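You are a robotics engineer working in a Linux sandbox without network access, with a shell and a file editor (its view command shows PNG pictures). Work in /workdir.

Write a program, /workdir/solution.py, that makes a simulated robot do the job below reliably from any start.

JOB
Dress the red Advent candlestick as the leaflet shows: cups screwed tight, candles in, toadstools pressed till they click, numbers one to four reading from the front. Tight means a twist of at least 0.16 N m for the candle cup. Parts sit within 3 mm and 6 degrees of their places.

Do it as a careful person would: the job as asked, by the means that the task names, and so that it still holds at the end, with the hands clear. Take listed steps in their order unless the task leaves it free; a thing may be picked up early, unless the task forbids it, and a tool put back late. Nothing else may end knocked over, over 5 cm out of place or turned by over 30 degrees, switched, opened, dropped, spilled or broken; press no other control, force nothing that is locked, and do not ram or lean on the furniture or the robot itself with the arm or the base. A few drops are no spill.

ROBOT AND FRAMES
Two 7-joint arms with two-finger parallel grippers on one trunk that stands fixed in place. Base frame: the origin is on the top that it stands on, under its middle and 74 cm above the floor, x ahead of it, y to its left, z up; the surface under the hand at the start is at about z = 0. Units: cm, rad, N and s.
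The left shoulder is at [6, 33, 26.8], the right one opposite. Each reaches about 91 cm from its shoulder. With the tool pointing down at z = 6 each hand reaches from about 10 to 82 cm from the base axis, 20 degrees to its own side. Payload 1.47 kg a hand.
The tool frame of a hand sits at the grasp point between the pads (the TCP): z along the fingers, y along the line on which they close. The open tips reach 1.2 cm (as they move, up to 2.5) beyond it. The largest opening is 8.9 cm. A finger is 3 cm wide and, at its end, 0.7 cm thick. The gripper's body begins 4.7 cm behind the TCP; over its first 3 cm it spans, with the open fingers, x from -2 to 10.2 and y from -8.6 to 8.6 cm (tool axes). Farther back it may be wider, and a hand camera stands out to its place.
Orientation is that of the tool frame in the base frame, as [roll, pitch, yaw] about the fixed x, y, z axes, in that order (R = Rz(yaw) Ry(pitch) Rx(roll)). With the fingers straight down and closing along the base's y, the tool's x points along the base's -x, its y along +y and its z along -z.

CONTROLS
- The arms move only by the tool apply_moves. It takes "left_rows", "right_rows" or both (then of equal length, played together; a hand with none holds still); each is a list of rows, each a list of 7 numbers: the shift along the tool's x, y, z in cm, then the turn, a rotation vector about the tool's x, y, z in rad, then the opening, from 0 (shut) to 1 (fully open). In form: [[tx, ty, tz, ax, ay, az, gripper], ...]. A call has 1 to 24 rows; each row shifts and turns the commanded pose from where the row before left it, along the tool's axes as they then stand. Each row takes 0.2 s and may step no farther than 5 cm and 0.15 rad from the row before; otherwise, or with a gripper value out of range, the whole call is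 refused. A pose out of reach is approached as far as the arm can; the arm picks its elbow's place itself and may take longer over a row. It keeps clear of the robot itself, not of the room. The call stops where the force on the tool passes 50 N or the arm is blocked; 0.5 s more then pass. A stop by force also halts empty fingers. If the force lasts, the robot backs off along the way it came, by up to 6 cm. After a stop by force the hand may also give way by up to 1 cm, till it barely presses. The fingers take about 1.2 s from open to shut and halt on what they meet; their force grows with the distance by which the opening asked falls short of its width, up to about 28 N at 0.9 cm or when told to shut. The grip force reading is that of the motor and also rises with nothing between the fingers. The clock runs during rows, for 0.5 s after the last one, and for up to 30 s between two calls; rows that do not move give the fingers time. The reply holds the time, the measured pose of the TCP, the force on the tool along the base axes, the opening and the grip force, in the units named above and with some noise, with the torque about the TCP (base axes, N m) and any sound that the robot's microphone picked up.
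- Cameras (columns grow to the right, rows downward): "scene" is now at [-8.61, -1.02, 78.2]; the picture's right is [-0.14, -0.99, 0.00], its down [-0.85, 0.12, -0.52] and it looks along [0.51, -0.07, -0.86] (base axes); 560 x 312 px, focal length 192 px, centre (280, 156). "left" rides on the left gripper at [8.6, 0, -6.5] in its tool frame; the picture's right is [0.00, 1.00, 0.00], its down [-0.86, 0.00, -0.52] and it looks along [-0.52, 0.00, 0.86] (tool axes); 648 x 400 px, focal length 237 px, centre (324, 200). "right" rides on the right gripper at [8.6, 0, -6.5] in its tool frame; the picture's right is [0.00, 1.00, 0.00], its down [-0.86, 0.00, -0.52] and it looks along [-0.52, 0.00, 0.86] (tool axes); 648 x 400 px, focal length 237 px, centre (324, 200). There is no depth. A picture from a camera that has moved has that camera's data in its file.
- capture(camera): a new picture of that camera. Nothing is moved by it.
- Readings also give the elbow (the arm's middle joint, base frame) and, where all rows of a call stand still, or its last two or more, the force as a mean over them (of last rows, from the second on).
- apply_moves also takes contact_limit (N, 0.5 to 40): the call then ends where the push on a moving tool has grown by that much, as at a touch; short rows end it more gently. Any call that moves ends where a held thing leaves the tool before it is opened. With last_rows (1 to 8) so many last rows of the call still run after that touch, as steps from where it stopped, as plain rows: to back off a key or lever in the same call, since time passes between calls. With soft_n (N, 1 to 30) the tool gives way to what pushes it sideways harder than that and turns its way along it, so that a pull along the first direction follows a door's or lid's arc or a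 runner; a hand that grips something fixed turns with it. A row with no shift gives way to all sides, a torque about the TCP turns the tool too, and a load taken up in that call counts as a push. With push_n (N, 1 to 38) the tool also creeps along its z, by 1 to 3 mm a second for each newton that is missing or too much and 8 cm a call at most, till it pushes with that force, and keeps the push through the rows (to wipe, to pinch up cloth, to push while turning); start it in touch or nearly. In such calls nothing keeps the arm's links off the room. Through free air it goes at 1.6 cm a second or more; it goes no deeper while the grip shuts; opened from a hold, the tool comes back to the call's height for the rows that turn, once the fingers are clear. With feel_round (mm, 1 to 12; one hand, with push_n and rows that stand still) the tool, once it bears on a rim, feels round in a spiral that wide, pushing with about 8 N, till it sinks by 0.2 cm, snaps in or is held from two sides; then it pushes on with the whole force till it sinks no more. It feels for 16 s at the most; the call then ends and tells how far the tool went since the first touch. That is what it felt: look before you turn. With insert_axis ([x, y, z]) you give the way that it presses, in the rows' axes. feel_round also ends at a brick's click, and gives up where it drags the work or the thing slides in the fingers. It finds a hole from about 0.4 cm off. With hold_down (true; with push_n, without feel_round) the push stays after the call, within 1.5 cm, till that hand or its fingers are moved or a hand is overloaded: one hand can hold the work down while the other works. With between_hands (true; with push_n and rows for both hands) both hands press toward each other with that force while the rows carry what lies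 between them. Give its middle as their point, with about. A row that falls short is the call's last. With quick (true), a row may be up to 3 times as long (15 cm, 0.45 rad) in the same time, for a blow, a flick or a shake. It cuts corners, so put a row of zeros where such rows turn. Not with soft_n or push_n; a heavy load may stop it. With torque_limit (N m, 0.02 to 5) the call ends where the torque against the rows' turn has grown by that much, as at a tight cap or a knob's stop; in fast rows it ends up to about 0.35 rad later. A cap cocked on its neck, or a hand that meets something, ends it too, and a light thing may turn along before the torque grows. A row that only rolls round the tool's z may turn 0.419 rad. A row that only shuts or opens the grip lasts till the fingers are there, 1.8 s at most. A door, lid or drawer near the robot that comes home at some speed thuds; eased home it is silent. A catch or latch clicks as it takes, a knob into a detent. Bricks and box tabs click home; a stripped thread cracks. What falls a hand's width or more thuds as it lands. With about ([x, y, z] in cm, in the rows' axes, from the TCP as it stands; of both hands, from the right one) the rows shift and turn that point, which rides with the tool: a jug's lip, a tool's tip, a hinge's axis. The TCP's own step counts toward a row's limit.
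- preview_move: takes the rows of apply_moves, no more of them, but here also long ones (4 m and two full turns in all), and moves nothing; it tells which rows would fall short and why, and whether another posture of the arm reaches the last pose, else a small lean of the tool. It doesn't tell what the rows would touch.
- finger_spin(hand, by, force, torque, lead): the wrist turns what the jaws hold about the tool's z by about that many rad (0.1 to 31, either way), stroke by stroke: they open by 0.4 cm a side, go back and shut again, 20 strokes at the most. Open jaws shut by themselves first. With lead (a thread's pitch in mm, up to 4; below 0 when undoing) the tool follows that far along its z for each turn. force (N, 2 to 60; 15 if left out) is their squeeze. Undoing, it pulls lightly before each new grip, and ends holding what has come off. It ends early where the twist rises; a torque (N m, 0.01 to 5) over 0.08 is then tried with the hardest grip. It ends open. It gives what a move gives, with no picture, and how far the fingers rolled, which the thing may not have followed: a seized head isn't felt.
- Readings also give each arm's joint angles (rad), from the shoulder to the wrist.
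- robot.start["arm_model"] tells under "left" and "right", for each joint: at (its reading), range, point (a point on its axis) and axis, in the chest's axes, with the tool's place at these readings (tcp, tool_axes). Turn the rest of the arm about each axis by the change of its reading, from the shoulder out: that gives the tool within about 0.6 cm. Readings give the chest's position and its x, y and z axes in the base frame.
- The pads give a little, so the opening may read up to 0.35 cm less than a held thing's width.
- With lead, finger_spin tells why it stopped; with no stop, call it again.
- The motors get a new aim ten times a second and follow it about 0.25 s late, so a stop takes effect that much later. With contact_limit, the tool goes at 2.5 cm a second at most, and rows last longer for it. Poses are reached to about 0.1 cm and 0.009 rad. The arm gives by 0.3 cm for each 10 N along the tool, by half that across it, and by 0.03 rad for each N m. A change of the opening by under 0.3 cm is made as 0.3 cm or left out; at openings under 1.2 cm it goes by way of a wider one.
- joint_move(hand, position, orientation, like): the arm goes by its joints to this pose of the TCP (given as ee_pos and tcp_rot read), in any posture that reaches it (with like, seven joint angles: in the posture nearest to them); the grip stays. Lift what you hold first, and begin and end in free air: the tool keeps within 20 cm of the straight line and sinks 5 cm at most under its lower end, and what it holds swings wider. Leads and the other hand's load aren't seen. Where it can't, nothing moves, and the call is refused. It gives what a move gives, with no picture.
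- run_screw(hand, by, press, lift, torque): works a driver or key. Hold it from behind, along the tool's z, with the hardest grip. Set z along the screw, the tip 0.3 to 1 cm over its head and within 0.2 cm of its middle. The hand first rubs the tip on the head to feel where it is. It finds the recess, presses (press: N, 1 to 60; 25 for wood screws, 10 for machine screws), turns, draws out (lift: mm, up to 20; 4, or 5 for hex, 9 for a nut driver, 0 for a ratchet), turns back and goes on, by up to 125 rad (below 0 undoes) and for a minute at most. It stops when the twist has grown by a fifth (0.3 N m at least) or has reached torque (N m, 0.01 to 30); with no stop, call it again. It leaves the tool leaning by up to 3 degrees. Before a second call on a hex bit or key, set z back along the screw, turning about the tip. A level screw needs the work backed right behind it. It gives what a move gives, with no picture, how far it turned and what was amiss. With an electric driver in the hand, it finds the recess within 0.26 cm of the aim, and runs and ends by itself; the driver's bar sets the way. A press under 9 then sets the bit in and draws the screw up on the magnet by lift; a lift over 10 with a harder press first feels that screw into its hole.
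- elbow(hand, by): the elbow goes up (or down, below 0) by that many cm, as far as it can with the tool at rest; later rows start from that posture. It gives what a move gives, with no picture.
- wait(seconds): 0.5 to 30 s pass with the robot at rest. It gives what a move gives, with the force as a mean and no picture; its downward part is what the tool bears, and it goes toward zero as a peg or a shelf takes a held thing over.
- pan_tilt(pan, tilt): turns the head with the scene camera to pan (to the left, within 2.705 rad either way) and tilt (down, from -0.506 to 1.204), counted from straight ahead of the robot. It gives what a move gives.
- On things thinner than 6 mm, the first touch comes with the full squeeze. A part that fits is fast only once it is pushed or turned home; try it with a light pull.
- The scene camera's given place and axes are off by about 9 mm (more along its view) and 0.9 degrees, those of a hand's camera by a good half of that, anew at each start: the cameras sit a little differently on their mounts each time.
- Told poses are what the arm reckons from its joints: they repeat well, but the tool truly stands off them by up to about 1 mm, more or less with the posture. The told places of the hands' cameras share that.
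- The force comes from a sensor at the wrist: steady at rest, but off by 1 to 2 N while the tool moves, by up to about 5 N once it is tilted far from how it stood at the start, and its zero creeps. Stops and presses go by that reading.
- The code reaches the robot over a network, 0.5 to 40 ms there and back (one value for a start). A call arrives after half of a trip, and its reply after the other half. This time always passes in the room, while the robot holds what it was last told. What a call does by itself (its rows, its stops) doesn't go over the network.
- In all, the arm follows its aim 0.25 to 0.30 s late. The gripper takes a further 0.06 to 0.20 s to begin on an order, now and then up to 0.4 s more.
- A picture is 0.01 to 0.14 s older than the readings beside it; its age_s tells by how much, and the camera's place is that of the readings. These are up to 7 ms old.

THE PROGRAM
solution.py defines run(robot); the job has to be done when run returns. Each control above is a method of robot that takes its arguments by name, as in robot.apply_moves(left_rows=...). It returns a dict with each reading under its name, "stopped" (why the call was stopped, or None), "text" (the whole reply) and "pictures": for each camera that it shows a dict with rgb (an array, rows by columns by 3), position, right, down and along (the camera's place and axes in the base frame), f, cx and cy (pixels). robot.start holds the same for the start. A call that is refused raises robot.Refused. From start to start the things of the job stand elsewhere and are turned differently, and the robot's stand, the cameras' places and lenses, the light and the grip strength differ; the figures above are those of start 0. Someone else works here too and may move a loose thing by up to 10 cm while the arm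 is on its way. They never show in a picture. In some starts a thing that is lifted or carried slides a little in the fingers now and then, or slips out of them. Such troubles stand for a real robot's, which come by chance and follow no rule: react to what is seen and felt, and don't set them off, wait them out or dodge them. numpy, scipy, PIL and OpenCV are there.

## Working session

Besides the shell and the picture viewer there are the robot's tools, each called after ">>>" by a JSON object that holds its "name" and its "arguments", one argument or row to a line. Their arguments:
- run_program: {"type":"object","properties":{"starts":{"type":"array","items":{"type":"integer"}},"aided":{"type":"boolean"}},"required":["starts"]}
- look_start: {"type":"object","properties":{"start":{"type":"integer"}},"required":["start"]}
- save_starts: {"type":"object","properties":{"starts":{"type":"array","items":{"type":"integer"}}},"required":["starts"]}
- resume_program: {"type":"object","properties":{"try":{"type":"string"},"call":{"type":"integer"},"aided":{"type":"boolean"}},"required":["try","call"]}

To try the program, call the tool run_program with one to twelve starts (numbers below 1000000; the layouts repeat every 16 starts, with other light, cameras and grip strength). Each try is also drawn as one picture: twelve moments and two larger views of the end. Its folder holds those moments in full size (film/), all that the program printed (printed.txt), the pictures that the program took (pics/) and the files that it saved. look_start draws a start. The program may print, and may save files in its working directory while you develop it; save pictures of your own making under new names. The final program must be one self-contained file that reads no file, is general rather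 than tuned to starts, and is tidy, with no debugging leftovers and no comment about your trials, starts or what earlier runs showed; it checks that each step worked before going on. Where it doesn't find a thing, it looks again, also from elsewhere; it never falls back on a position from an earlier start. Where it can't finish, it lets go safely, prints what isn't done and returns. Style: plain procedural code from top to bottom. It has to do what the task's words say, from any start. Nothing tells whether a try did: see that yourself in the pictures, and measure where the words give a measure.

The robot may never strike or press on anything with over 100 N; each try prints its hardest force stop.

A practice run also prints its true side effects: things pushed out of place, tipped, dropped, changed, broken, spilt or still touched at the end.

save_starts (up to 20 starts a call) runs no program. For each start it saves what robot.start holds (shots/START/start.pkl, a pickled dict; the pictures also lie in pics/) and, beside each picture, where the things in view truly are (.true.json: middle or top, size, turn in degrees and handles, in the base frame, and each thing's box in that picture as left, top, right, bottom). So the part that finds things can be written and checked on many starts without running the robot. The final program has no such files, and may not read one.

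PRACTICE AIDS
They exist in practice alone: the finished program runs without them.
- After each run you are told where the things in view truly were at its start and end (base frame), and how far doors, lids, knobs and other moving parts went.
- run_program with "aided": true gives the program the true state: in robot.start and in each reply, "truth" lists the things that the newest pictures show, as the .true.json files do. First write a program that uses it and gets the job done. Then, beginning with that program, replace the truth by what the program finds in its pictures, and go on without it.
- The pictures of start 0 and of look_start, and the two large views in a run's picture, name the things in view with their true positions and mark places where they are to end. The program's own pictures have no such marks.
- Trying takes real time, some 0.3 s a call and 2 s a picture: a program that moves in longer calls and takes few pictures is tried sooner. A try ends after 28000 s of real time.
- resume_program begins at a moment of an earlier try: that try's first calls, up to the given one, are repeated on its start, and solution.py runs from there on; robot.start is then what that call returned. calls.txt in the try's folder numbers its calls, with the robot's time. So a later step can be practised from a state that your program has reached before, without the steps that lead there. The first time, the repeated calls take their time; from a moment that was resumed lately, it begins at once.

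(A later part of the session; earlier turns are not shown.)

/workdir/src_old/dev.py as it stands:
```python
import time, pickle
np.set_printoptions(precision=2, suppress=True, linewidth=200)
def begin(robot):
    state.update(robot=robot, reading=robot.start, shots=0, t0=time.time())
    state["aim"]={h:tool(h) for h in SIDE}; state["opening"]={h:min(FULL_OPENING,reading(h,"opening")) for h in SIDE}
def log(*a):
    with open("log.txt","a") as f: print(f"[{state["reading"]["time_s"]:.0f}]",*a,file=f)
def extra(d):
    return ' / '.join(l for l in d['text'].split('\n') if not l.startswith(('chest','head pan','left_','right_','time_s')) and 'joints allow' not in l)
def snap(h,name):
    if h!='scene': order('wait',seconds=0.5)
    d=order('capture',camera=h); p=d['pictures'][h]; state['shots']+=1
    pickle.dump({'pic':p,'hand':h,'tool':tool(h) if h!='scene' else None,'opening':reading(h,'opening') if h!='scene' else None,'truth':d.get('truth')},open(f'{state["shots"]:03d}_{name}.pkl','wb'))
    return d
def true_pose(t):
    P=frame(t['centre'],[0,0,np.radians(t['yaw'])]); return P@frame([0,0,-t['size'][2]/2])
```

```bash
cd /workdir && cat src/5_move.py src/dev.py
```

```text
# ---------------------------------------------------------------- moving the arms

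def order(name, **arguments):
    reply = getattr(state["robot"], name)(**arguments)
    if "left_ee_pos" in reply:
        state["reading"] = reply
    if any(sound in reply["text"].partition("heard")[2] for sound in ("snap", "click")):
        state["clicked"] = True
    return reply


def reading(hand, name):
    return state["reading"][hand + "_" + name]


def tool(hand):
    pose = frame(reading(hand, "ee_pos"))
    pose[:3, :3] = Rotation.from_euler("xyz", reading(hand, "tcp_rot")).as_matrix()
    return pose


def azimuth(hand, pose):
    """Direction from the shoulder to the wrist."""
    return bearing(carry(pose, [0, 0, -20]) - [6, 33 * SIDE[hand], 0])


def wrist_angle(hand, pose):
    """About where the last joint stands with the tool in this pose and the elbow up."""
    return (SIDE[hand] * (tool_angles(pose)[0] - azimuth(hand, pose))) % (2 * np.pi) - np.pi


def unwound(hand, pose, joint):
    """The tool's angles, with the heading counted through as the last joint sees it."""
    angles = tool_angles(pose)
    expected = azimuth(hand, pose) + SIDE[hand] * (np.pi + joint)
    angles[0] += 2 * np.pi * np.round((expected - angles[0]) / (2 * np.pi))
    return angles


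def rows_through(start, poses, opening):
    rows = []
    for pose in poses:
        step = inverse(start) @ pose
        rows.append([*step[:3, 3].tolist(), *turn_of(step).tolist(), float(opening / FULL_OPENING)])
        start = pose
    return rows


def line(start, end, step=3.0):
    turn = turn_of(inverse(start) @ end)
    way = end[:3, 3] - start[:3, 3]
    count = int(max(1, np.ceil(np.linalg.norm(way) / step), np.ceil(np.linalg.norm(turn) / 0.12)))
    return [shifted(start, way * k / count) @ frame(turn=turn * k / count) for k in range(1, count + 1)]


def sweep(hand, start, end):
    """Poses from start to end that turn the way the wrist can go."""
    first = unwound(hand, start, reading(hand, "joint angles")[6])
    turn = unwound(hand, end, wrist_angle(hand, end)) - first
    way = end[:3, 3] - start[:3, 3]
    count = int(max(1, np.ceil(np.linalg.norm(way) / 4.4), np.ceil(np.linalg.norm(turn) / 0.125)))
    return [tool_pose(start[:3, 3] + way * k / count, *(first + turn * k / count)) for k in range(1, count + 1)]


def follow(hand, poses, opening=None, **options):
    """Leads the tool through the poses. Returns the reply of the last call made."""
    if opening is not None:
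        state["opening"][hand] = opening
    while poses:
        part = (line(state["aim"][hand], poses[0], 4.9)[:-1] + poses)
        part, poses = part[:24], part[24:]
        rows = rows_through(state["aim"][hand], part, state["opening"][hand])
        reply = order("apply_moves", **{hand + "_rows": rows}, **options)
        if reply["stopped"] or "push_n" in options or not arrived(hand, part[-1]):
            state["aim"][hand] = tool(hand)
        else:
            off = inverse(part[-1]) @ tool(hand)
            state["aim"][hand] = part[-1] @ frame(0.4 * off[:3, 3], 0.4 * turn_of(off))
        if reply["stopped"]:
            break
    return reply


def move(hand, pose, step=3.0, **options):
    return follow(hand, line(state["aim"][hand], pose, step), **options)


def rise(hand, by):
    return move(hand, raised(state["aim"][hand], by), 1.5)


def hold_still(hand, **options):
    return follow(hand, [state["aim"][hand]] * 3, **options)


def set_fingers(hand, opening):
    state["opening"][hand] = opening
    return order("apply_moves", **{hand + "_rows": [[0, 0, 0, 0, 0, 0, float(opening / FULL_OPENING)]]})


def arrived(hand, pose):
    miss = inverse(pose) @ tool(hand)
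    return np.linalg.norm(miss[:3, 3]) < 0.4 and np.linalg.norm(turn_of(miss)) < 0.04


def settle_at(hand, pose):
    """Corrects the tool's place until it stands over the pose to about half a millimetre."""
    for _ in range(4):
        reply = follow(hand, line(state["aim"][hand], pose) + [pose])
        if reply["stopped"] or np.linalg.norm((tool(hand) - pose)[:2, 3]) < 0.05 and arrived(hand, pose):
            break
    return arrived(hand, pose)


def holding(hand):
    return state["load"] is not None and reading(hand, "opening") > 0.5 * state["load"]["width"]


# ---------------------------------------------------------------- keeping clear

def socket_pose(socket, height, angle=0.0):
    return state["trough"] @ frame([*socket, height], angle * UP)


def placed_parts():
    return [{"kind": kind, "pose": socket_pose(socket, PARTS[kind]["home"])} for kind, socket in state["placed"]]


def obstacles(but=None):
    """Points on everything that stands on the board."""
    things = [{"kind": "trough", "pose": state["trough"]}, *state["holders"], *state["loose"], *placed_parts()]
    return np.concatenate([bulk(thing["kind"], thing["pose"]) for thing in things if thing is not but])


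def clearance(pose, boxes, points):
    """How far boxes in the tool frame stay from the points and from the leaflet behind the board."""
    local = carry(inverse(pose), points)
    local = local[((local > boxes[:, 0].min(0) - 3) & (local < boxes[:, 1].max(0) + 3)).all(1), None]
    x, _, z = carry(inverse(state["board"]) @ pose, box_corners(boxes).reshape(-1, 3)).T
    behind = (BOARD_HALF[0] + 3 + 0.25 * z - x)[z < 30]
    return min(np.maximum(boxes[:, 0] - local, local - boxes[:, 1]).max(2).min(initial=3), behind.min(initial=3))


def lowest(pose, boxes):
    return carry(pose, box_corners(boxes))[..., 2].min()


def loaded_hand(hand, opening=None):
    """The hand's boxes, with one more round what it holds and the way that this may slide."""
    boxes = hand_boxes(max(reading(hand, "opening"), opening or 0))
    if not holding(hand):
        return boxes
    points = bulk(state["load"]["kind"], state["load"]["pose"])
    points = np.r_[points, points - 1.8 * state["load"]["pose"][:3, 2]]
    return np.r_[boxes, [[points.min(0), points.max(0)]]]


def route(hand, goal, opening=None):
    """Up, across and down to the goal, as low as lets the hand and its load pass over everything."""
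    start, boxes, points = state["aim"][hand], loaded_hand(hand, opening), obstacles()
    for height in np.arange(min(start[2, 3], goal[2, 3], 40), 42, 1.5):
        over_start, over_goal = (raised(p, max(0, height - p[2, 3])) for p in (start, goal))
        across = sweep(hand, over_start, over_goal)
        if all(lowest(p, boxes) > BOARD_TOP + 1.5 and clearance(p, boxes, points) > 1.4 for p in [over_start] + across):
            break
    up = line(start, over_start) + [over_start] if height > start[2, 3] + 0.01 else []
    down = [over_goal] + line(over_goal, goal) if height > goal[2, 3] + 0.01 else []
    return up + across + down


def reachable(hand, poses):
    poses = poses[::-1][::len(poses) // 24 + 1][::-1]
    rows = rows_through(state["aim"][hand], poses, state["opening"][hand])
    return "fall short" not in order("preview_move", **{hand + "_rows": rows})["text"]


def rest_pose(hand):
    return tool_pose([27, 50 * SIDE[hand], 31], 0.85 * np.pi * SIDE[hand])


def park(hand):
    follow(hand, route(hand, rest_pose(hand)))
    state["parked"].add(hand)


def swing_elbow_out(hand):
    """Parks the hand with the elbow outward, a posture that reaches close to the shoulder too."""
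    park(hand)
    pose = rest_pose(hand)
    try:
        order("joint_move", hand=hand, position=pose[:3, 3].tolist(), like=ELBOW_OUT,
              orientation=Rotation.from_matrix(pose[:3, :3]).as_euler("xyz").tolist())
    except state["robot"].Refused:
        pass
    state["aim"][hand] = tool(hand)


def go(hand, goals, above=0.0, opening=None):
    """Goes to stand above the first of the goals that is in reach. Returns that goal, or None."""
    for other in set(SIDE) - state["parked"] - {hand}:
        park(other)
    for last_try in (False, True):
        for goal in goals[:10]:
            poses = route(hand, raised(goal, above), opening)
            if reachable(hand, poses + [goal]):
                state["parked"].discard(hand)
                if follow(hand, poses, opening)["stopped"]:
                    return None
                if arrived(hand, poses[-1]):
                    return goal
        if goals and not last_try:
            swing_elbow_out(hand)
    return None


def ease(hand, pose, opening, points):
    """How good a place this is for the hand: much room, and the wrist well within its range. Below NO_ROOM it is none."""
    boxes = hand_boxes(opening)
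    room = min(clearance(pose, boxes, points), lowest(pose, boxes[:4]) - BOARD_TOP - 0.5, 1.2)
    wrist = abs(wrist_angle(hand, pose))
    return room - 3 * (room < 0.12) - 20 * (room < -0.3) - 0.1 * wrist - 3 * max(0, wrist - 2.3)


import time, pickle, sys, traceback
np.set_printoptions(precision=2, suppress=True, linewidth=220)
def log(*a):
    with open("log.txt","a") as f: print(f"[{state['reading']['time_s']:.0f} #{state.get('calls',0)}]",*a,file=f)
def extra(d):
    return ' / '.join(l for l in d['text'].split('\n') if not l.startswith(('chest','head pan','left_','right_','time_s','stops so far')) and 'joints allow' not in l).replace('the force on the tool changed by as much as was asked','CONTACT').split('; the commanded pose')[0]
def slim(v):
    if isinstance(v,list): return [slim(x) for x in v]
    if isinstance(v,dict): return {a:slim(b) for a,b in v.items() if a!='views'}
    return v
_order=order
def order(name,**k):
    d=_order(name,**k); state['calls']=state.get('calls',0)+1
    if name=='capture':
        h=k['camera']; n=state['shots']=state.get('shots',0)+1; who=[f.name for f in traceback.extract_stack()[:-1] if f.name not in('look','look_from','<listcomp>','look_around','wrapped')][-1]
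        pickle.dump({'pic':d['pictures'][h],'hand':h,'tool':tool(h) if h!='scene' else None,'opening':reading(h,'opening') if h!='scene' else None,'truth':d.get('truth'),'state':{a:slim(state.get(a)) for a in ('mount','board','trough','loose','load','placed','holders')}},open(f'{n:03d}_{who}_{h}.pkl','wb'))
        state['shot']=n
    elif name=='preview_move':
        pass
    elif name not in ('wait','pan_tilt'):
        h=k.get('hand') or ('left' if 'left_rows' in k else 'right'); o={a:b for a,b in k.items() if 'rows' not in a and a not in('hand','position','orientation','like','insert_axis')}
        F=np.array(reading(h,'contact_force'))
        if (extra(d) and not ('CONTACT' in extra(d) and 'heard' not in extra(d) and 'lower' in [f.name for f in traceback.extract_stack()])) or name!='apply_moves' or 'push_n' in o or np.linalg.norm(F)>6: log('      ',name[:6],h[0],o,np.array(reading(h,'ee_pos')),'F',F,'op',reading(h,'opening'),'q7',reading(h,'joint angles')[6],extra(d)[:230])
    if d.get('truth'): state['truth']=d['truth']
    return d
def true_near(p):
    T=[t for t in state.get('truth') or [] if 'trough' not in t['name']]
    if not T: return ''
    t=min(T,key=lambda t:np.linalg.norm(p-t['centre'])); return f"T:{t['name'][-10:]} d={t['centre']-p} tilt={t['tilt']} yaw={t['yaw']}"
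def centre_of(kind,pose): return carry(pose,UP*{'cup':1.87,'toadstool':2.52,'candle':5.97}.get(kind,3.05))
def tilt_of(pose): return round(float(np.degrees(np.arccos(min(1,pose[2,2])))),1)
def wrap(name,before=None,after=None):
    f=globals()[name]
    def wrapped(*a,**k):
        if before: log(name,*before(*a,**k))
        r=f(*a,**k)
        if after: log('  ',name,'->',*after(r,*a,**k))
        return r
    globals()[name]=wrapped
def show(p): return f"{p['kind']} m={p['match']:.2f} {p['pose'][:3,3]} tilt={tilt_of(p['pose'])} "+true_near(centre_of(p['kind'],p['pose']))
wrap('fit_part',lambda k,s:('=====',k,s))
wrap('find_trough',None,lambda r,h:(h,state['trough'][:3,3],np.degrees([bearing(state['trough'][:3,0]),*state['trough'][2,:2]]),state['mount'][h][:3,3]))
wrap('find_parts',None,lambda r,*a:('missing',missing(),' '.join(f"{p['kind'][-3:]}{'' if upright(p['pose']) else 'L'}{p['match']:.2f}" for p in state['loose'])))
wrap('approach',None,lambda r,p,s:(r[0],r[1] and (r[1]['index'],r[1]['direct'],round(float(r[1]['score']),2),round(float(r[1]['width']),2)),p['pose'][:3,3]))
wrap('level_cameras',None,lambda r:(state['trough'][:3,3],))
wrap('pick',None,lambda r,h,p,s:(r,h,'op',reading(h,'opening'),'angles',np.degrees(tool_angles(tool(h))).round(),state['load'] and state['load']['pose'][:3,3]))
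wrap('track_trough',None,lambda r,v,s,h:(r,'shot',state['shot'],socket_pose(s,0)[:3,3],np.degrees([bearing(state['trough'][:3,0]),*state['trough'][2,:2]])))
wrap('track_load',None,lambda r,h,v:(state['load']['pose'][:3,3],show({'kind':state['load']['kind'],'pose':tool(h)@state['load']['pose'],'match':match(state['load']['kind'],tool(h)@state['load']['pose'],[v])})))
wrap('lower',None,lambda r,h,s,*f:('%.2f'%r,'off',load_in_trough(h)[:2,3]-s,'F',reading(h,'contact_force'),np.degrees(tool_angles(tool(h))).round()))
for n in ('insert','sits','screw_tight','press_home','put_down','feel_for','swing_elbow_out'): wrap(n,None,lambda r,*a:(r,))
_fitted=fitted
def fitted(*a,**k):
    r=_fitted(*a,**k); who=traceback.extract_stack()[-2].name
    if who in ('pick','stands_in'): log('     fitted',who,'shot',state['shot'],show(r),'moved',(r['pose']-a[1])[:3,3],(inverse(state['trough'])@r['pose'])[:3,3] if who!='pick' else '')
    return r
_run=run
def run(robot):
    try: _run(robot)
    except Exception: log(traceback.format_exc()); raise
    log('END',[(t['name'],t['centre'],t['tilt']) for t in state.get('truth') or []][:0])
```

```bash
cd /workdir && cat src/7_work.py
```

```text
# ---------------------------------------------------------------- choosing a grasp

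def upright_grasps(kind, pose):
    spec = PARTS[kind]
    place = carry(pose, (spec["tips"] + fingertip(spec["width"])) * UP)
    headings = bearing(pose[:3, 0]) + np.radians(np.arange(0, 360, 180 if kind in NUMBERS else 15))
    return [{"pose": tool_pose(place, heading), "width": spec["width"], "direct": True} for heading in headings]


def leaning_grasp(kind, pose, lean):
    """Takes a lying part with the fingers leaning toward its lower end, so that it can be stood up."""
    spec = PARTS[kind]
    waist = carry(pose, spec["waist"] * UP)
    corner = np.append(waist[:2], max(waist[2] - 1.1, ground(waist) + 0.15))
    grasp = tool_pose(corner, bearing(pose[:3, 2]), -lean) @ frame([1.5, 0, -fingertip(spec["girth"])])
    return {"pose": grasp, "width": spec["girth"], "direct": True}


def pinch(kind, pose, share, turn):
    """Takes a lying part from straight above at a share of its length, only to lay it somewhere else."""
    place = carry(pose, share * PARTS[kind]["length"] * UP)
    grasp = tool_pose(np.append(place[:2], max(place[2] - 0.7, ground(place) + 0.15)), bearing(pose[:3, 2]) + turn)
    x, y, _ = carry(inverse(grasp) @ pose, surface(kind)).T
    near, far = y[abs(x) < 1.5].min(), y[abs(x) < 1.5].max()
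    return {"pose": grasp @ frame([0, (near + far) / 2, -fingertip(min(far - near, 8))]), "width": far - near, "direct": False}


def grasps(kind, pose):
    if upright(pose):
        return upright_grasps(kind, pose)
    pinches = [(share, turn) for share in (0.29, 0.5, 0.7) for turn in (0, np.pi)]
    pinches += [(0.5, turn) for turn in (np.pi / 2, -np.pi / 2) if PARTS[kind]["length"] < 7]
    return [leaning_grasp(kind, pose, lean) for lean in np.radians([45, 55, 35])] + [pinch(kind, pose, *p) for p in pinches]


def placings(hand, socket, load, points):
    """The poses of the tool that set its load in the socket, each after its ease, the easiest first."""
    angles = np.radians(np.arange(0, 1 if load["kind"] in NUMBERS else 360, 15))
    poses = [socket_pose(socket, PARTS[load["kind"]]["rest"], angle) @ inverse(load["pose"]) for angle in angles]
    return sorted(((ease(hand, pose, load["width"] + 1.2, points), pose) for pose in poses), key=lambda pair: -pair[0])


def ranked_grasps(hand, part, socket):
    """The grasps that leave room for the hand both here and at the socket, the best first."""
    points, found = obstacles(part), grasps(part["kind"], part["pose"])
    for index, grasp in enumerate(found):
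        score = ease(hand, grasp["pose"], grasp["width"] + 1.2, points)
        if not grasp["direct"]:
            score -= 3
        elif part["kind"] in NUMBERS or not upright(part["pose"]):
            load = {"kind": part["kind"], "pose": inverse(grasp["pose"]) @ part["pose"], "width": grasp["width"]}
            score = min(score, placings(hand, socket, load, points)[0][0]) + 0.1 * score
        grasp.update(index=index, score=score)
    return sorted((grasp for grasp in found if grasp["score"] > NO_ROOM), key=lambda grasp: -grasp["score"])


def easiest_part(kind, socket):
    def merit(part):
        found = ranked_grasps(hands_for(part["pose"][:3, 3])[0], part, socket)
        away = np.linalg.norm((part["pose"] - state["trough"])[:3, 3])
        return (found[0]["score"] if found else NO_ROOM) + 3 * upright(part["pose"]) - 0.05 * away

    parts = [part for part in state["loose"] if part["kind"] == kind]
    if not parts:
        raise RuntimeError(f"no {kind} is to be found")
    return max(parts, key=merit)


# ---------------------------------------------------------------- picking up and putting down

def approach(part, socket):
    """Brings a hand over the part. Returns the hand and its grasp, or two None."""
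    for hand in hands_for(part["pose"][:3, 3]):
        found = ranked_grasps(hand, part, socket)
        opening = min(FULL_OPENING, 3 + max((grasp["width"] for grasp in found), default=0))
        goal = go(hand, [grasp["pose"] for grasp in found], 5, opening)
        if goal is not None:
            return hand, next(grasp for grasp in found if grasp["pose"] is goal)
    return None, None


def pick(hand, part, grasp):
    """Takes the part and lifts it, if it still is where it was seen."""
    kind, width = part["kind"], grasp["width"]
    view = look(hand)
    now = fitted(kind, part["pose"], [view], 0.2)
    if now["match"] < 0.25 or np.linalg.norm(middle(kind, now["pose"]) - middle(kind, part["pose"])) > 0.5:
        state["refuted"].append(part)
        return False
    pose = fitted(kind, part["pose"], part["views"] + [view], 0)["pose"]
    goal = grasps(kind, pose)[grasp["index"]]["pose"]
    set_fingers(hand, width + (2 if ease(hand, goal, width + 2, obstacles()) > 0 else 1.2))
    settle_at(hand, raised(goal, 5))
    if not move(hand, goal, 0.3, contact_limit=4)["stopped"] and settle_at(hand, goal):
        held = inverse(tool(hand)) @ pose
        set_fingers(hand, 0)
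        hold_still(hand)
        if abs(reading(hand, "opening") - width + 0.1) < (0.5 if grasp["direct"] else 0.4 * width):
            held[1, 3] *= not grasp["direct"]
            state["load"] = {"hand": hand, "kind": kind, "pose": held, "width": reading(hand, "opening"), "origin": pose}
            move(hand, raised(state["aim"][hand], 3), 0.5)
            if holding(hand):
                return True
    let_go(hand, width + 1.2)
    return False


def let_go(hand, opening):
    set_fingers(hand, min(opening, FULL_OPENING))
    state["load"] = None
    move(hand, raised(state["aim"][hand], 5), 0.7)


def put_down(hand, poses):
    """Sets the load down in the first of these poses that is in reach, or else right under the hand."""
    load = state["load"]
    if holding(hand):
        go(hand, [pose @ inverse(load["pose"]) for pose in poses], 3)
    if holding(hand):
        lowest_end = bulk(load["kind"], tool(hand) @ load["pose"])[:, 2].min()
        move(hand, raised(state["aim"][hand], -lowest_end), 0.2, contact_limit=3)
    let_go(hand, load["width"] + 1.2)


def free_places(hand):
    """Poses on the board in which the load would lie in the open and could be stood up from, the best first."""
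    load, points = state["load"], obstacles()
    spots = carry(state["board"], lattice(np.arange(-10, 8.1, 2), np.arange(-10, 36.1, 2) * SIDE[hand], [0]))
    room = np.linalg.norm(spots[:, None, :2] - points[:, :2], axis=2).min(1)
    origin, places = load["origin"], []
    centre = np.append(middle(load["kind"], origin)[:2], bulk(load["kind"], origin)[:, 2].min())
    for spot in spots[np.argsort(-room)[:24:3]]:
        for turn in np.radians(np.arange(0, 360, 30)):
            pose = frame(spot, turn * UP) @ frame(-centre) @ origin
            grasp = leaning_grasp(load["kind"], pose, np.pi / 4)
            score = ease(hand, grasp["pose"], grasp["width"] + 3, points)
            score += ease(hand, pose @ inverse(load["pose"]), load["width"] + 1.2, points)
            apart = np.linalg.norm(bulk(load["kind"], pose)[::4, None, :2] - points[::3, :2], axis=2).min()
            places.append((score + min(apart, 4), pose))
    return [pose for _, pose in sorted(places, key=lambda place: -place[0])]


# ---------------------------------------------------------------- setting a part in its socket

def track_load(hand, view):
    """Sees how a cup or a toadstool has slid or swung between the fingers."""
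    load, here = state["load"], tool(hand)
    pose, leaning = here @ load["pose"], load["pose"][2, 2] > -0.98
    pivot = here @ frame([0, 0, fingertip(load["width"]) - 0.8])
    swings = np.radians(np.arange(-24, 25, 4) if leaning else [0])
    poses = [pivot @ frame(turn=[0, swing, 0]) @ inverse(pivot) @ pose for swing in swings]
    pose = best_shift(load["kind"], poses, [view], np.outer(np.arange(-2.2, 0.31, 0.1), UP))
    spread = [0.15, 0.03, 0.15, 0.01, 0.15, 0.01] if leaning else [0.01, 0.03, 0.3, 0.003, 0.005, 0]
    pose = refine(load["kind"], pose, [view], spread, (4, 3, 2, 1.5), pivot)
    if match(load["kind"], pose, [view]) > 0.3:
        load["pose"] = inverse(here) @ pose


def load_in_trough(hand):
    return inverse(state["trough"]) @ tool(hand) @ state["load"]["pose"]


def lower(hand, point, start, force, step):
    """Lowers the load over a point of the trough, from start above the mouth, until it bears.
    Returns how far below the mouth its lower end has then come."""
    load = state["load"]
    spec, angle = PARTS[load["kind"]], 0 if load["kind"] in NUMBERS else bearing(load_in_trough(hand)[:3, 0])
    top, bottom = (socket_pose(point, height, angle) @ inverse(load["pose"]) for height in (spec["mouth"] + start, spec["rest"] - 0.5))
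    settle_at(hand, top)
    if holding(hand):
        move(hand, bottom, step, contact_limit=force)
    return spec["mouth"] - load_in_trough(hand)[2, 3]


def feel_for(hand, socket, start):
    """Touches down beside the socket to gauge the load's length, then round the socket until the load sinks in."""
    load = state["load"]
    load["pose"] = load["pose"] @ frame(lower(hand, np.add(socket, [0, -0.85]), start, 3, 0.1) * UP)
    heading = tool_angles(inverse(state["trough"]) @ tool(hand))[0]
    offsets = sorted(lattice(np.arange(-3, 4), np.arange(-2, 3), [0]), key=lambda offset: np.hypot(offset[0], 2.1 * offset[1]))
    for offset in carry(frame(turn=heading * UP), 0.12 * np.array(offsets[:21])):
        if not holding(hand):
            break
        rise(hand, 0.4)
        if lower(hand, socket + offset[:2], 0.4, 3, 0.1) > 0.15:
            return True
    return False


def push_in(hand, forces):
    """Pushes the load on into its socket with each of these forces in turn, or until it clicks."""
    for force in forces:
        move(hand, shifted(state["aim"][hand], -2.6 * state["trough"][:3, 2]), 0.12, contact_limit=force)
        if state["clicked"] or not holding(hand):
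            break


def insert(hand, socket):
    """Carries the load to the socket and sets it in. Tells whether it went in; the fingers stay shut."""
    load = state["load"]
    kind, spec = load["kind"], PARTS[load["kind"]]
    state["clicked"] = False
    for attempt in range(3):
        goals = [pose for score, pose in placings(hand, socket, load, obstacles()) if score > NO_ROOM]
        if go(hand, goals[3 * attempt:] + goals, spec["mouth"] - spec["rest"] + (2 if kind == "toadstool" else 2.6) + attempt) is None:
            return False
        view = look(hand)
        if holding(hand) and track_trough(view, socket, {"kind": kind, "pose": tool(hand) @ load["pose"]}):
            start = 0.9 if kind in ("cup", "toadstool") else 2.2
            if kind in ("cup", "toadstool"):
                track_load(hand, view)
            if kind != "toadstool":
                if lower(hand, socket, start, 3, 0.17) > 0.5:
                    return holding(hand)
                rise(hand, start)
            if holding(hand) and feel_for(hand, socket, start):
                push_in(hand, (10, 17, 24, 31, 37) if kind == "toadstool" else (4,))
                return holding(hand)
        if not holding(hand):
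            break
        rise(hand, 3)
    return False


def stands_in(kind, socket, views):
    pose = best_shift(kind, [socket_pose(socket, PARTS[kind]["rest"])], views, np.outer(np.arange(-0.3, 0.91, 0.15), UP), 1.0)
    return fitted(kind, pose, views, 0)["match"] > 0.3


def sits(hand, kind, socket):
    """Whether the part is seen to stand in its socket, from where the hand is or else from all round."""
    view, pose = look(hand), socket_pose(socket, PARTS[kind]["rest"])
    track_trough(view, socket, {"kind": kind, "pose": pose})
    if stands_in(kind, socket, [view]) or state["clicked"]:
        return True
    state["placed"].append((kind, socket))
    views = survey(hand, pose[:3, 3])["views"]
    state["placed"].pop()
    return stands_in(kind, socket, views + [view])


# ---------------------------------------------------------------- making a part fast

def stand_over(hand, socket, height, opening, turns):
    """Goes to stand square over a socket, with room to turn by these angles. Returns the pose 3 cm lower."""
    points = obstacles()
    poses = [socket_pose(socket, height, angle) @ FINGERS_DOWN for angle in np.radians(np.arange(0, 360, 15))]
    poses.sort(key=lambda pose: -min(ease(hand, pose @ frame(turn=turn * UP), opening, points) for turn in turns))
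    goal = go(hand, poses, 3, opening)
    if goal is None:
        raise RuntimeError("a socket is out of reach")
    settle_at(hand, goal @ frame(-3 * UP))
    return goal


def spin(hand, by, torque):
    """Turns the cup on by this angle at most. Tells whether the twist has risen to the torque."""
    reply = order("finger_spin", hand=hand, by=by, force=20, torque=torque, lead=1.0)
    state["aim"][hand] = tool(hand)
    return "rose to the torque" in reply["text"]


def screw_tight(hand, socket):
    """Runs the cup down to its seat, then tightens it by a short turn, which can't swing the light trough far."""
    spec = PARTS["cup"]
    height = spec["rest"] + spec["tips"] + fingertip(spec["width"])
    goal = stand_over(hand, socket, height, spec["width"] + 1.6, np.linspace(0, 2.4, 9))
    if move(hand, goal, 0.3, contact_limit=4)["stopped"]:
        rise(hand, 4)
        return False
    settle_at(hand, goal)
    set_fingers(hand, 0)
    hold_still(hand, push_n=3)
    tight = any(spin(hand, 31, SEATED) for _ in range(3)) and spin(hand, 0.7, TIGHT)
    let_go(hand, spec["width"] + 2)
    return tight


def press_home(hand, socket):
    """Presses on the toadstool's cap with the shut fingers, harder and harder until it clicks."""
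    if state["clicked"]:
        return True
    spec = PARTS["toadstool"]
    goal = stand_over(hand, socket, spec["home"] + spec["length"] + fingertip(0) + 1, 0, [0])
    move(hand, goal @ frame(1.2 * UP), 0.17, contact_limit=3)
    for force in (5, 8, 11, 14, 17, 20, 23, 26, 29, 32, 35, 38, 38):
        back = 0.6 * (inverse(tool(hand)) @ goal)[:2, 3]
        order("apply_moves", push_n=force, **{hand + "_rows": [[*back.tolist(), 0, 0, 0, 0, 0]] + [[0] * 7] * 3})
        if state["clicked"]:
            break
    state["aim"][hand] = tool(hand)
    move(hand, goal, 0.15)
    rise(hand, 3)
    return state["clicked"]


# ---------------------------------------------------------------- the job

def bring(part, socket):
    """One try to set a part in the socket. Returns the hand if it sits there, and where to look for the part if not."""
    hand, grasp = approach(part, socket)
    state["loose"] = [other for other in state["loose"] if other is not part]
    if hand is None or not pick(hand, part, grasp):
        return None, middle(part["kind"], part["pose"])
    load = state["load"]
    if not grasp["direct"]:
        put_down(hand, free_places(hand))
    elif insert(hand, socket):
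        let_go(hand, load["width"] + 1.2)
        if sits(hand, part["kind"], socket):
            return hand, None
    else:
        put_down(hand, [load["origin"]])
    return None, tool(hand)[:3, 3]


def fit_part(kind, socket):
    near = carry(state["board"], [0, 29 if kind in ("cup", "candle") else -29, 0])
    for _ in range(8):
        search(kind, near)
        hand, near = bring(easiest_part(kind, socket), socket)
        if hand is not None:
            fasten = {"cup": screw_tight, "toadstool": press_home}.get(kind)
            if fasten is not None and not any(fasten(hand, socket) for _ in range(4)):
                break
            state["placed"].append((kind, socket))
            return
    raise RuntimeError(f"the {kind} does not go home")


def run(robot):
    state.update(robot=robot, reading=robot.start, mount={name: np.eye(4) for name in (*SIDE, "scene")}, parked=set(),
                 load=None, loose=[], refuted=[], holders=[], placed=[], board=frame([100, 0, 0]), trough=frame([0, 0, -50]))
    state.update(aim={hand: tool(hand) for hand in SIDE}, opening={hand: FULL_OPENING for hand in SIDE})
    try:
        for hand in SIDE:
            swing_elbow_out(hand)
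        take_stock()
        for kind, socket in JOBS:
            fit_part(kind, socket)
    except (RuntimeError, robot.Refused) as trouble:
        print("Stopped:", trouble)
    if state["load"] is not None:
        put_down(state["load"]["hand"], [state["load"]["origin"]])
    for hand in set(SIDE) - state["parked"]:
        park(hand)
    undone = [kind for kind, socket in JOBS if (kind, socket) not in state["placed"]]
    print("Not done: " + ", ".join(undone) if undone else "The candlestick is dressed.")
```

```bash
cd /workdir && cat src/6_look.py src/4_spot.py
```

```text
# ---------------------------------------------------------------- looking

def look(name):
    order("wait", seconds=0.5)
    view = view_of(order("capture", camera=name)["pictures"][name], name)
    if name not in SIDE:
        return view
    return without(view, carry(tool(name), box_corners(hand_boxes(reading(name, "opening"))[4:])))


def look_from(hand, target, heading, distance, lean=0.0, opening=FULL_OPENING):
    """A picture of the target with the camera looking along about this heading; None if the arm can't get there."""
    boxes, points, goals = hand_boxes(opening), obstacles(), []
    for turn in (0, 0.3, -0.3, 0.6, -0.6):
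        for away in (distance, distance + 4, distance + 8):
            pose = tool_pose(target, heading + turn, lean) @ frame(away * np.array([0.517, 0, -0.856]) - [8.6, 0, -6.5])
            if abs(wrist_angle(hand, pose)) < 2.6 and clearance(pose, boxes, points) > 1.8:
                goals.append(pose)
                break
    return None if go(hand, goals, opening=opening) is None else look(hand)


def look_around(hand, targets, distance, leans):
    """Pictures of the targets in turn, from sides that go once round the wrist's range."""
    stops = list(zip(targets, leans, np.radians(np.linspace(65, 295, len(targets)))))
    if reading(hand, "joint angles")[6] > 0:
        stops.reverse()
    views = [look_from(hand, target, azimuth(hand, frame(target)) + SIDE[hand] * angle, distance, lean)
             for target, lean, angle in stops]
    return [view for view in views if view is not None]


def look_from_above(pan):
    """Finds the trough and the board roughly, from the head, with the hands out of the way."""
    for hand in set(SIDE) - state["parked"]:
        park(hand)
    order("pan_tilt", pan=pan, tilt=1.1)
    view = look("scene")
    state["trough"] = trough_in(view)
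    state["board"] = board_in(view, state["trough"])


def find_trough(hand):
    """Measures the trough's pose, and the hand's camera with it. The board's place is corrected alike."""
    for distance, pan in ((24, 0.3), (28, -0.3), (32, 0.0)):
        targets = carry(state["trough"], [[-6, 0, 0], [6, 0, 0], [-6, 0, 0], [6, 0, 0]])
        views = look_around(hand, targets, distance, (-0.3, 0.0, -0.3, -0.1))
        trough = calibrate(hand, views, state["trough"]) if views else None
        if trough is not None:
            state.update(trough=trough, board=shifted(state["board"], (trough - state["trough"])[:3, 3] * [1, 1, 0]))
            return
        look_from_above(pan)
    raise RuntimeError(f"the {hand} camera does not make out the trough")


def trough_round(view, socket, reach, degrees):
    """The trough's pose, with the socket within reach of where it was and turned about it by one of the degrees."""
    poses = [socket_pose(socket, 0, angle) @ frame(-np.append(socket, 0)) for angle in np.radians(degrees)]
    pose = best_shift("trough", poses, [view], grid(reach, 0.3), 2.5)
    for spread, reaches in (([0.5, 0.5, 0.3, 0.03, 0.03, 0.03], (6, 4, 3, 2)), ([0.1, 0.1, 0.1, 0.01, 0.01, 0.01], (1.5, 1.5))):
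        pose = refine("trough", pose, [view], spread, reaches, pose @ frame([*socket, 0]))
    return pose


def track_trough(view, socket, hiding):
    """Brings the trough's pose up to date, as it may shift, turn or rock. Tells whether the picture shows it."""
    view = without(view, [bulk(part["kind"], part["pose"]) for part in [*placed_parts(), hiding]])
    poses = [trough_round(view, socket, 0, [0]), trough_round(view, socket, 0.9, range(-4, 5, 2))]
    scores = [match("trough", pose, [view], 0.12) for pose in poses]
    if max(scores) < 0.7:
        poses.append(trough_round(view, socket, 11, range(-30, 31, 3)))
        scores.append(match("trough", poses[-1], [view], 0.25))
    if max(scores) > 0.55:
        state["trough"] = poses[np.argmax(scores)]
    return max(scores) > 0.55


def survey(hand, place):
    centre = np.append(place[:2], ground(place))
    return {"views": look_around(hand, [centre + 2 * UP] * 4, 27, [-0.15] * 4), "centre": centre}


def hands_for(place):
    """Both hands, the nearer one first."""
    return ("left", "right") if place[1] > state["board"][1, 3] else ("right", "left")


def level_cameras():
    """Takes out the height error that a sagging trough leaves in the cameras: the cups stand on the board."""
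    cups = [part["pose"] for part in state["loose"] if part["kind"] == "cup" and upright(part["pose"])]
    error = np.median([cup[2, 3] - BOARD_TOP for cup in cups] or [0])
    for hand in SIDE:
        state["mount"][hand][:3, 3] += error * np.array([0, -0.52, 0.86])
    for thing in state["loose"] + state["holders"]:
        thing["pose"] = raised(thing["pose"], -error)
    state["trough"] = raised(state["trough"], -error)


def take_stock():
    """Finds the trough, the board and all the parts on it."""
    look_from_above(0.0)
    surveys = []
    for hand in SIDE:
        find_trough(hand)
        surveys.append(survey(hand, carry(state["board"], [-1, 29 * SIDE[hand], 0])))
    surveys = [each for each in surveys if each["views"]]
    find_holders(surveys)
    find_parts(surveys)
    level_cameras()
    state["holders"] += [{"kind": HOLDERS[part["kind"]], "pose": frame([*part["pose"][:2, 3], BOARD_TOP])}
                         for part in state["loose"] if part["kind"] in HOLDERS and upright(part["pose"])]


def search(kind, near):
    """Looks for the missing parts: round this place first, then all over the board and the table before it."""
    places = [near] + [carry(state["board"], [x, y, 0]) for x in (0, -15) for y in (0, 29, -29)]
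    for lenience in (0.0, 0.08):
        for place in places:
            for hand in hands_for(place):
                if kind not in missing():
                    return
                seen = survey(hand, place)
                if len(seen["views"]) > 1:
                    find_parts([seen], lenience)
                    break


# ---------------------------------------------------------------- finding the parts

def attitudes(kind, lying):
    """Poses in which a thing can rest on level ground, with its middle over the origin."""
    headings = np.arange(0, 360 if lying else 180 if kind == "block" else 1, 15)
    for tilt in PARTS[kind]["tilts"] if lying else [0]:
        for heading in headings:
            pose = frame(turn=np.radians(heading) * UP) @ frame(turn=[np.radians(tilt), 0, 0])
            foot = PARTS[kind]["foot"] if kind in PARTS and not lying else 0
            yield shifted(pose, [*-middle(kind, pose)[:2], foot - bulk(kind, pose)[:, 2].min()])


def fitted(kind, pose, views, reach=0.8):
    """A thing near this pose, fitted to the pictures."""
    spread = [0.5, 0.5, 0.1, 0.01, 0.01, 0.3 * ("half" in SHAPES[kind])] if upright(pose) else [0.5, 0.5, 0.2, 0.2, 0.2, 0.3]
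    pose = refine(kind, best_shift(kind, [pose], views, grid(reach, 0.2), 1.0), views, spread)
    return {"kind": kind, "pose": pose, "match": match(kind, pose, views), "views": views}


def colours_at(points, views):
    """The logarithms of the colours that the views show at these points."""
    found = [(view, project(view, points)[None]) for view in views]
    return np.log(6 + np.concatenate([sample(view["rgb"], at)[sample(view["open"], at) > 0.99] for view, at in found]))


def right_colour(part):
    if part["kind"] not in COLOURS:
        return True
    core = lattice([-0.6, 0, 0.6], [-0.6, 0, 0.6], PARTS[part["kind"]]["waist"] + np.array([0, 0.4, 0.8]))
    board = carry(state["board"], lattice(range(-15, 16, 2), range(-41, 42, 2), [0]))
    inside, grey = colours_at(carry(part["pose"], core), part["views"]), colours_at(board, part["views"])
    if not len(inside) or not len(grey):
        return False
    low, high, share = COLOURS[part["kind"]]
    tints = np.median(np.diff(grey), axis=0) - np.diff(inside)
    return ((tints > low) & (tints < high)).all(1).mean() > share


def clash(one, other):
    """Whether two things would take the same room."""
    a, b = (carry(part["pose"], np.outer(np.linspace(0.15, 0.85, 8), UP) * SHAPES[part["kind"]]["edges"][:, 2].max())
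            for part in (one, other))
    return np.linalg.norm(a[:, None] - b, axis=2).min() < 1.1


def likely_spots(kind, views, centre):
    """Places on the ground round the centre that have edges near them in the pictures, or red for a toadstool."""
    spots = centre + grid(22, 0.4)
    spots = spots[carry(inverse(state["board"]), spots)[:, 0] < BOARD_HALF[0] - 1.5]
    spots[:, 2] = ground(spots)
    signs = []
    for view in views:
        if kind == "toadstool":
            red = np.float32(view["rgb"][..., 0] > 1.3 * view["rgb"][..., 1:].sum(2) + 10)
            busy = cv2.blur(red, (41, 41)) > 0.03
        else:
            busy = cv2.blur(np.linalg.norm(view["field"], axis=2), (21, 21)) > 0.2
        signs.append(sample(np.float32(busy), project(view, spots + 2 * UP)[None])[0])
    return spots[np.mean(signs, axis=0) > 0.45]


def sightings(kind, lying, views, centre):
    """The likeliest poses of a kind of thing round the centre."""
    poses, spots, found = list(attitudes(kind, lying)), likely_spots(kind, views, centre), []
    tiles = np.unique(spots[:, :2] // (9 if len(poses) > 1 else 4), axis=0, return_inverse=True)[1].ravel()
    scores = np.zeros((len(poses), len(spots)))
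    for tile in np.unique(tiles):
        scores[:, tiles == tile] = [agreement(kind, pose, views, spots[tiles == tile], 1.5) for pose in poses]
    while len(found) < 10 and scores.max(initial=0) > 0.1:
        which, where = np.unravel_index(scores.argmax(), scores.shape)
        found.append(fitted(kind, shifted(poses[which], spots[where]), views))
        similar = [np.linalg.norm(turn_of(inverse(poses[which]) @ pose)) < 1 for pose in poses]
        scores[np.ix_(similar, np.linalg.norm(spots - spots[where], axis=1) < 2)] = 0
    return found


def best_of(kinds, lying, surveys):
    found = [thing for kind in set(kinds) for survey in surveys for thing in sightings(kind, lying, **survey)]
    return sorted(found, key=lambda thing: -thing["match"])


def find_holders(surveys):
    """Finds the blocks that the signs stand in and the empty rings of the toadstools."""
    for kind, count, least in (("block", 4, 0.4), ("ring", 3, 0.55)):
        for thing in best_of([kind], False, surveys):
            free = over("board", BOARD_HALF, thing["pose"][:3, 3]) and not over("trough", TROUGH_HALF + 1, thing["pose"][:3, 3])
            if count and free and thing["match"] > least and not any(clash(thing, other) for other in state["holders"]):
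                state["holders"].append(thing)
                count -= 1


def missing():
    """The kinds of the parts that are neither in place nor known to lie about."""
    kinds = [job[0] for job in JOBS if job not in state["placed"]]
    for part in state["loose"]:
        kinds.remove(part["kind"])
    return kinds


def admit(parts, least):
    """Takes sightings for true that match well enough; better than that where a close look has refuted one before."""
    for part in parts:
        doubt = 0.06 * sum(other["kind"] == part["kind"] and clash(part, other) for other in state["refuted"])
        if part["match"] > least + doubt and part["kind"] in missing() and right_colour(part):
            if not any(clash(part, other) for other in state["loose"] + placed_parts()):
                state["loose"].append(part)


def signs_in_blocks(surveys):
    """The missing signs, shared out among the blocks so that they match best in all."""
    blocks = [block for block in state["holders"] if block["kind"] == "block"
              and not any(clash(block, part) for part in state["loose"])]
    numbers, table = [number for number in NUMBERS if number in missing()], []
    for block in blocks:
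        views = min(surveys, key=lambda survey: np.linalg.norm(survey["centre"] - block["pose"][:3, 3]))["views"]
        poses = [block["pose"] @ frame(PARTS[NUMBERS[0]]["foot"] * UP, half * UP) for half in (0, np.pi)]
        table.append([max((fitted(number, pose, views, 0) for pose in poses), key=lambda sign: sign["match"])
                      for number in numbers])
    scores = np.reshape([[sign["match"] for sign in row] for row in table], (len(blocks), len(numbers)))
    return [table[row][column] for row, column in zip(*linear_sum_assignment(-scores))]


def find_parts(surveys, lenience=0.0):
    """Adds the missing parts that the surveys show to the loose ones. Any long edge is half a lying candle."""
    admit(signs_in_blocks(surveys), 0.27 - lenience)
    admit(best_of(set(missing()) - set(NUMBERS), False, surveys), 0.5 - lenience)
    admit(best_of(set(missing()) - {"candle"}, True, surveys), 0.34 - lenience)
    admit(best_of(set(missing()) & {"candle"}, True, surveys), 0.56 - 2 * lenience)
```

```bash
cd /workdir && grep -n "#3[3-7][0-9]\]" runs/016_start47/log.txt | cut -c1-330 | head -60; tail -30 runs/016_start47/log.txt | cut -c1-300
```

```text
116:[844 #330]        apply_ r {'contact_limit': 24} [16.1   2.78  6.4 ] F [-0.7 -1.7  1.9] op 2.93 q7 -0.084 stopped in row 15 (right hand): CONTACT
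117:[845 #331]        apply_ r {'contact_limit': 31} [16.09  2.84  6.37] F [-1.1 -1.3  1.6] op 2.93 q7 -0.101 stopped in row 6 (right hand): CONTACT
118:[847 #332]        apply_ r {'contact_limit': 37} [16.11  2.87  6.36] F [-1.1 -1.8  1.7] op 2.93 q7 -0.115 stopped in row 6 (right hand): CONTACT
119:[847 #332]    insert -> True
120:[851 #336]    track_trough -> True shot 40 [16.13  2.09  4.02] [104.22  -0.35  -6.14]
121:[851 #336]      fitted stands_in shot 40 toadstool m=0.54 [16.27  2.16  2.89] tilt=6.0 T: toadstool d=[-0.01  0.19  0.21] tilt=8 yaw=-37.0 moved [0.02 0.05 0.06] [ 0.04 -1.23 -1.15]
122:[851 #336]    sits -> True
123:[861 #341]        apply_ r {'contact_limit': 3} [15.44  1.96 10.49] F [-0.4 -0.6  0.4] op 0.0 q7 0.489 stopped in row 24 (right hand): CONTACT
124:[862 #342]        apply_ r {'push_n': 5} [15.49  2.1  10.39] F [ 0.1 -0.2  4.6] op 0.0 q7 0.487 
125:[864 #343]        apply_ r {'push_n': 8} [15.49  2.11 10.38] F [-0.7 -1.2  8.7] op 0.0 q7 0.487 
126:[865 #344]        apply_ r {'push_n': 11} [15.49  2.12 10.37] F [-1.  -1.5 13. ] op 0.0 q7 0.489 
127:[866 #345]        apply_ r {'push_n': 14} [15.49  2.13 10.37] F [-1.1 -1.1 14.6] op 0.0 q7 0.489 
128:[868 #346]        apply_ r {'push_n': 17} [15.48  2.14 10.35] F [-1.6 -0.8 18.3] op 0.0 q7 0.492 
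129:[869 #347]        apply_ r {'push_n': 20} [15.47  2.12 10.33] F [-1.3 -0.5 20.6] op 0.0 q7 0.494 
130:[871 #348]        apply_ r {'push_n': 23} [15.47  2.03 10.28] F [-1.8 -1.7 23.5] op 0.0 q7 0.494 
131:[872 #349]        apply_ r {'push_n': 26} [15.47  2.05 10.28] F [-1.8 -3.1 26.1] op 0.0 q7 0.494 
132:[874 #350]        apply_ r {'push_n': 29} [15.5   2.06 10.27] F [-1.5 -2.5 28. ] op 0.0 q7 0.496 
133:[875 #351]        apply_ r {'push_n': 32} [15.5   2.06 10.27] F [-1.9 -1.8 29.6] op 0.0 q7 0.496 
134:[876 #352]        apply_ r {'push_n': 35} [15.52  2.07 10.26] F [-2.1 -4.8 35.3] op 0.0 q7 0.496 
135:[878 #353]        apply_ r {'push_n': 38} [15.55  2.06 10.26] F [-2.9 -5.8 40. ] op 0.0 q7 0.496 
136:[879 #354]        apply_ r {'push_n': 38} [15.54  2.06 10.25] F [-1.4 -5.8 39.9] op 0.0 q7 0.501 
137:[880 #355]        apply_ r {} [15.49  1.72  9.97] F [ 0.3 -1.1  2.1] op 0.0 q7 0.482 heard: snap / stopped in row 3 (right hand): the force on the tool passed its limit at 56 N (the readings are from after the stop)
138:[881 #356]    press_home -> True
139:[881 #356] fit_part ===== toadstool (8.4, -1.2)
140:[885 #358]    approach -> right (12, True, 0.98, 2.95) [ 41.06 -33.36   1.28]
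141:[886 #360]      fitted pick shot 41 toadstool m=0.72 [ 41.09 -33.35   1.26] tilt=0.2 T: toadstool d=[-0.08  0.06 -0.18] tilt=0 yaw=-89.0 moved [ 0.02  0.01 -0.03] 
142:[886 #360]      fitted pick shot 41 toadstool m=0.68 [ 41.09 -33.35   1.28] tilt=0.3 T: toadstool d=[-0.08  0.06 -0.2 ] tilt=0 yaw=-89.0 moved [ 0.03  0.01 -0.  ] 
143:[901 #370]    pick -> True right op 2.96 angles [180.   0.  -0.] [ 0.02 -0.    4.24]
144:[908 #374]    track_trough -> True shot 42 [14.06 10.27  3.99] [104.26  -0.35  -6.26]
145:[908 #374]    track_load -> [ 0.02 -0.01  4.18] toadstool m=0.65 [13.96 10.16  6.04] tilt=6.1 T: toadstool d=[-0.   -0.1  -0.24] tilt=4 yaw=15.0
146:[915 #379]    lower -> 0.23 off [0.01 0.03] F [-0.3, -0.1, 0.7] [-75.   1.   7.]
[1376 #699]    approach -> right (1, True, 0.87, 0.6) [ 32.34 -22.53   1.32]
[1378 #701]      fitted pick shot 78 number four m=0.64 [ 32.3  -22.57   1.35] tilt=0.5 T: four sign d=[ 0.02  0.06 -0.2 ] tilt=0 yaw=-88.0 moved [-0.04 -0.04  0.03] 
[1378 #701]      fitted pick shot 78 number four m=0.43 [ 32.31 -22.53   1.3 ] tilt=0.3 T: four sign d=[ 0.    0.02 -0.15] tilt=0 yaw=-88.0 moved [-0.03  0.   -0.02] 
[1389 #708]    pick -> True right op 0.61 angles [91.  0. -0.] [-0.02 -0.    4.82]
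[1394 #712]        joint_ r {} [ 26.99 -50.    31.  ] F [-0.3 -0.2 -0.6] op 0.61 q7 -0.244 
[1394 #712]    swing_elbow_out -> None
[1394 #714]    insert -> False
[1402 #717]        apply_ r {'contact_limit': 3} [ 32.31 -22.56   7.21] F [-0.6  0.4  0.5] op 0.61 q7 2.077 stopped in row 12 (right hand): CONTACT
[1405 #719]    put_down -> None
[1420 #735]    find_parts -> missing [] dle0.77 dle0.76 dle0.69 dle0.64 our0.33
[1428 #738]    approach -> right (1, True, 0.87, 0.6) [ 32.33 -22.51   1.34]
[1430 #740]      fitted pick shot 83 number four m=0.60 [ 32.28 -22.68   1.33] tilt=0.4 T: four sign d=[ 0.04  0.18 -0.18] tilt=0 yaw=-88.0 moved [-0.05 -0.17 -0.  ] 
[1430 #740]      fitted pick shot 83 number four m=0.38 [ 32.29 -22.51   1.28] tilt=0.3 T: four sign d=[ 0.02 -0.   -0.13] tilt=0 yaw=-88.0 moved [-0.04  0.01 -0.05] 
[1442 #748]    pick -> True right op 0.61 angles [91.  0.  0.] [ 0.04 -0.    4.92]
[1448 #752]        joint_ r {} [ 26.97 -49.95  30.99] F [-0.3 -0.4 -0.3] op 0.61 q7 -0.237 
[1448 #752]    swing_elbow_out -> None
[1448 #754]    insert -> False
[1455 #757]        apply_ r {'contact_limit': 3} [ 32.38 -22.46   7.29] F [-0.8 -0.8  0.2] op 0.61 q7 2.042 stopped in row 13 (right hand): CONTACT
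[1458 #759]    put_down -> None
[1473 #775]    find_parts -> missing [] dle0.77 dle0.76 dle0.69 dle0.64 our0.33
[1481 #778]    approach -> right (1, True, 0.87, 0.6) [ 32.27 -22.49   1.33]
[1482 #780]      fitted pick shot 88 number four m=0.66 [ 32.28 -22.53   1.36] tilt=0.4 T: four sign d=[ 0.03  0.02 -0.21] tilt=0 yaw=-91.0 moved [ 0.02 -0.03  0.03] 
[1482 #780]      fitted pick shot 88 number four m=0.39 [ 32.28 -22.49   1.33] tilt=0.3 T: four sign d=[ 0.03 -0.   -0.18] tilt=0 yaw=-91.0 moved [ 0.02  0.   -0.  ] 
[1499 #792]    pick -> True right op 0.61 angles [87.  0.  0.] [ 0.03 -0.    4.81]
[1504 #796]        joint_ r {} [ 27.   -49.99  31.01] F [-0.3 -0.4 -0.1] op 0.61 q7 -0.237 
[1504 #796]    swing_elbow_out -> None
[1504 #798]    insert -> False
[1512 #801]        apply_ r {'contact_limit': 3} [ 32.28 -22.5    7.27] F [-0.6 -0.5  0.1] op 0.61 q7 2.107 stopped in row 12 (right hand): CONTACT
[1515 #803]    put_down -> None
[1520 #804] END []
```

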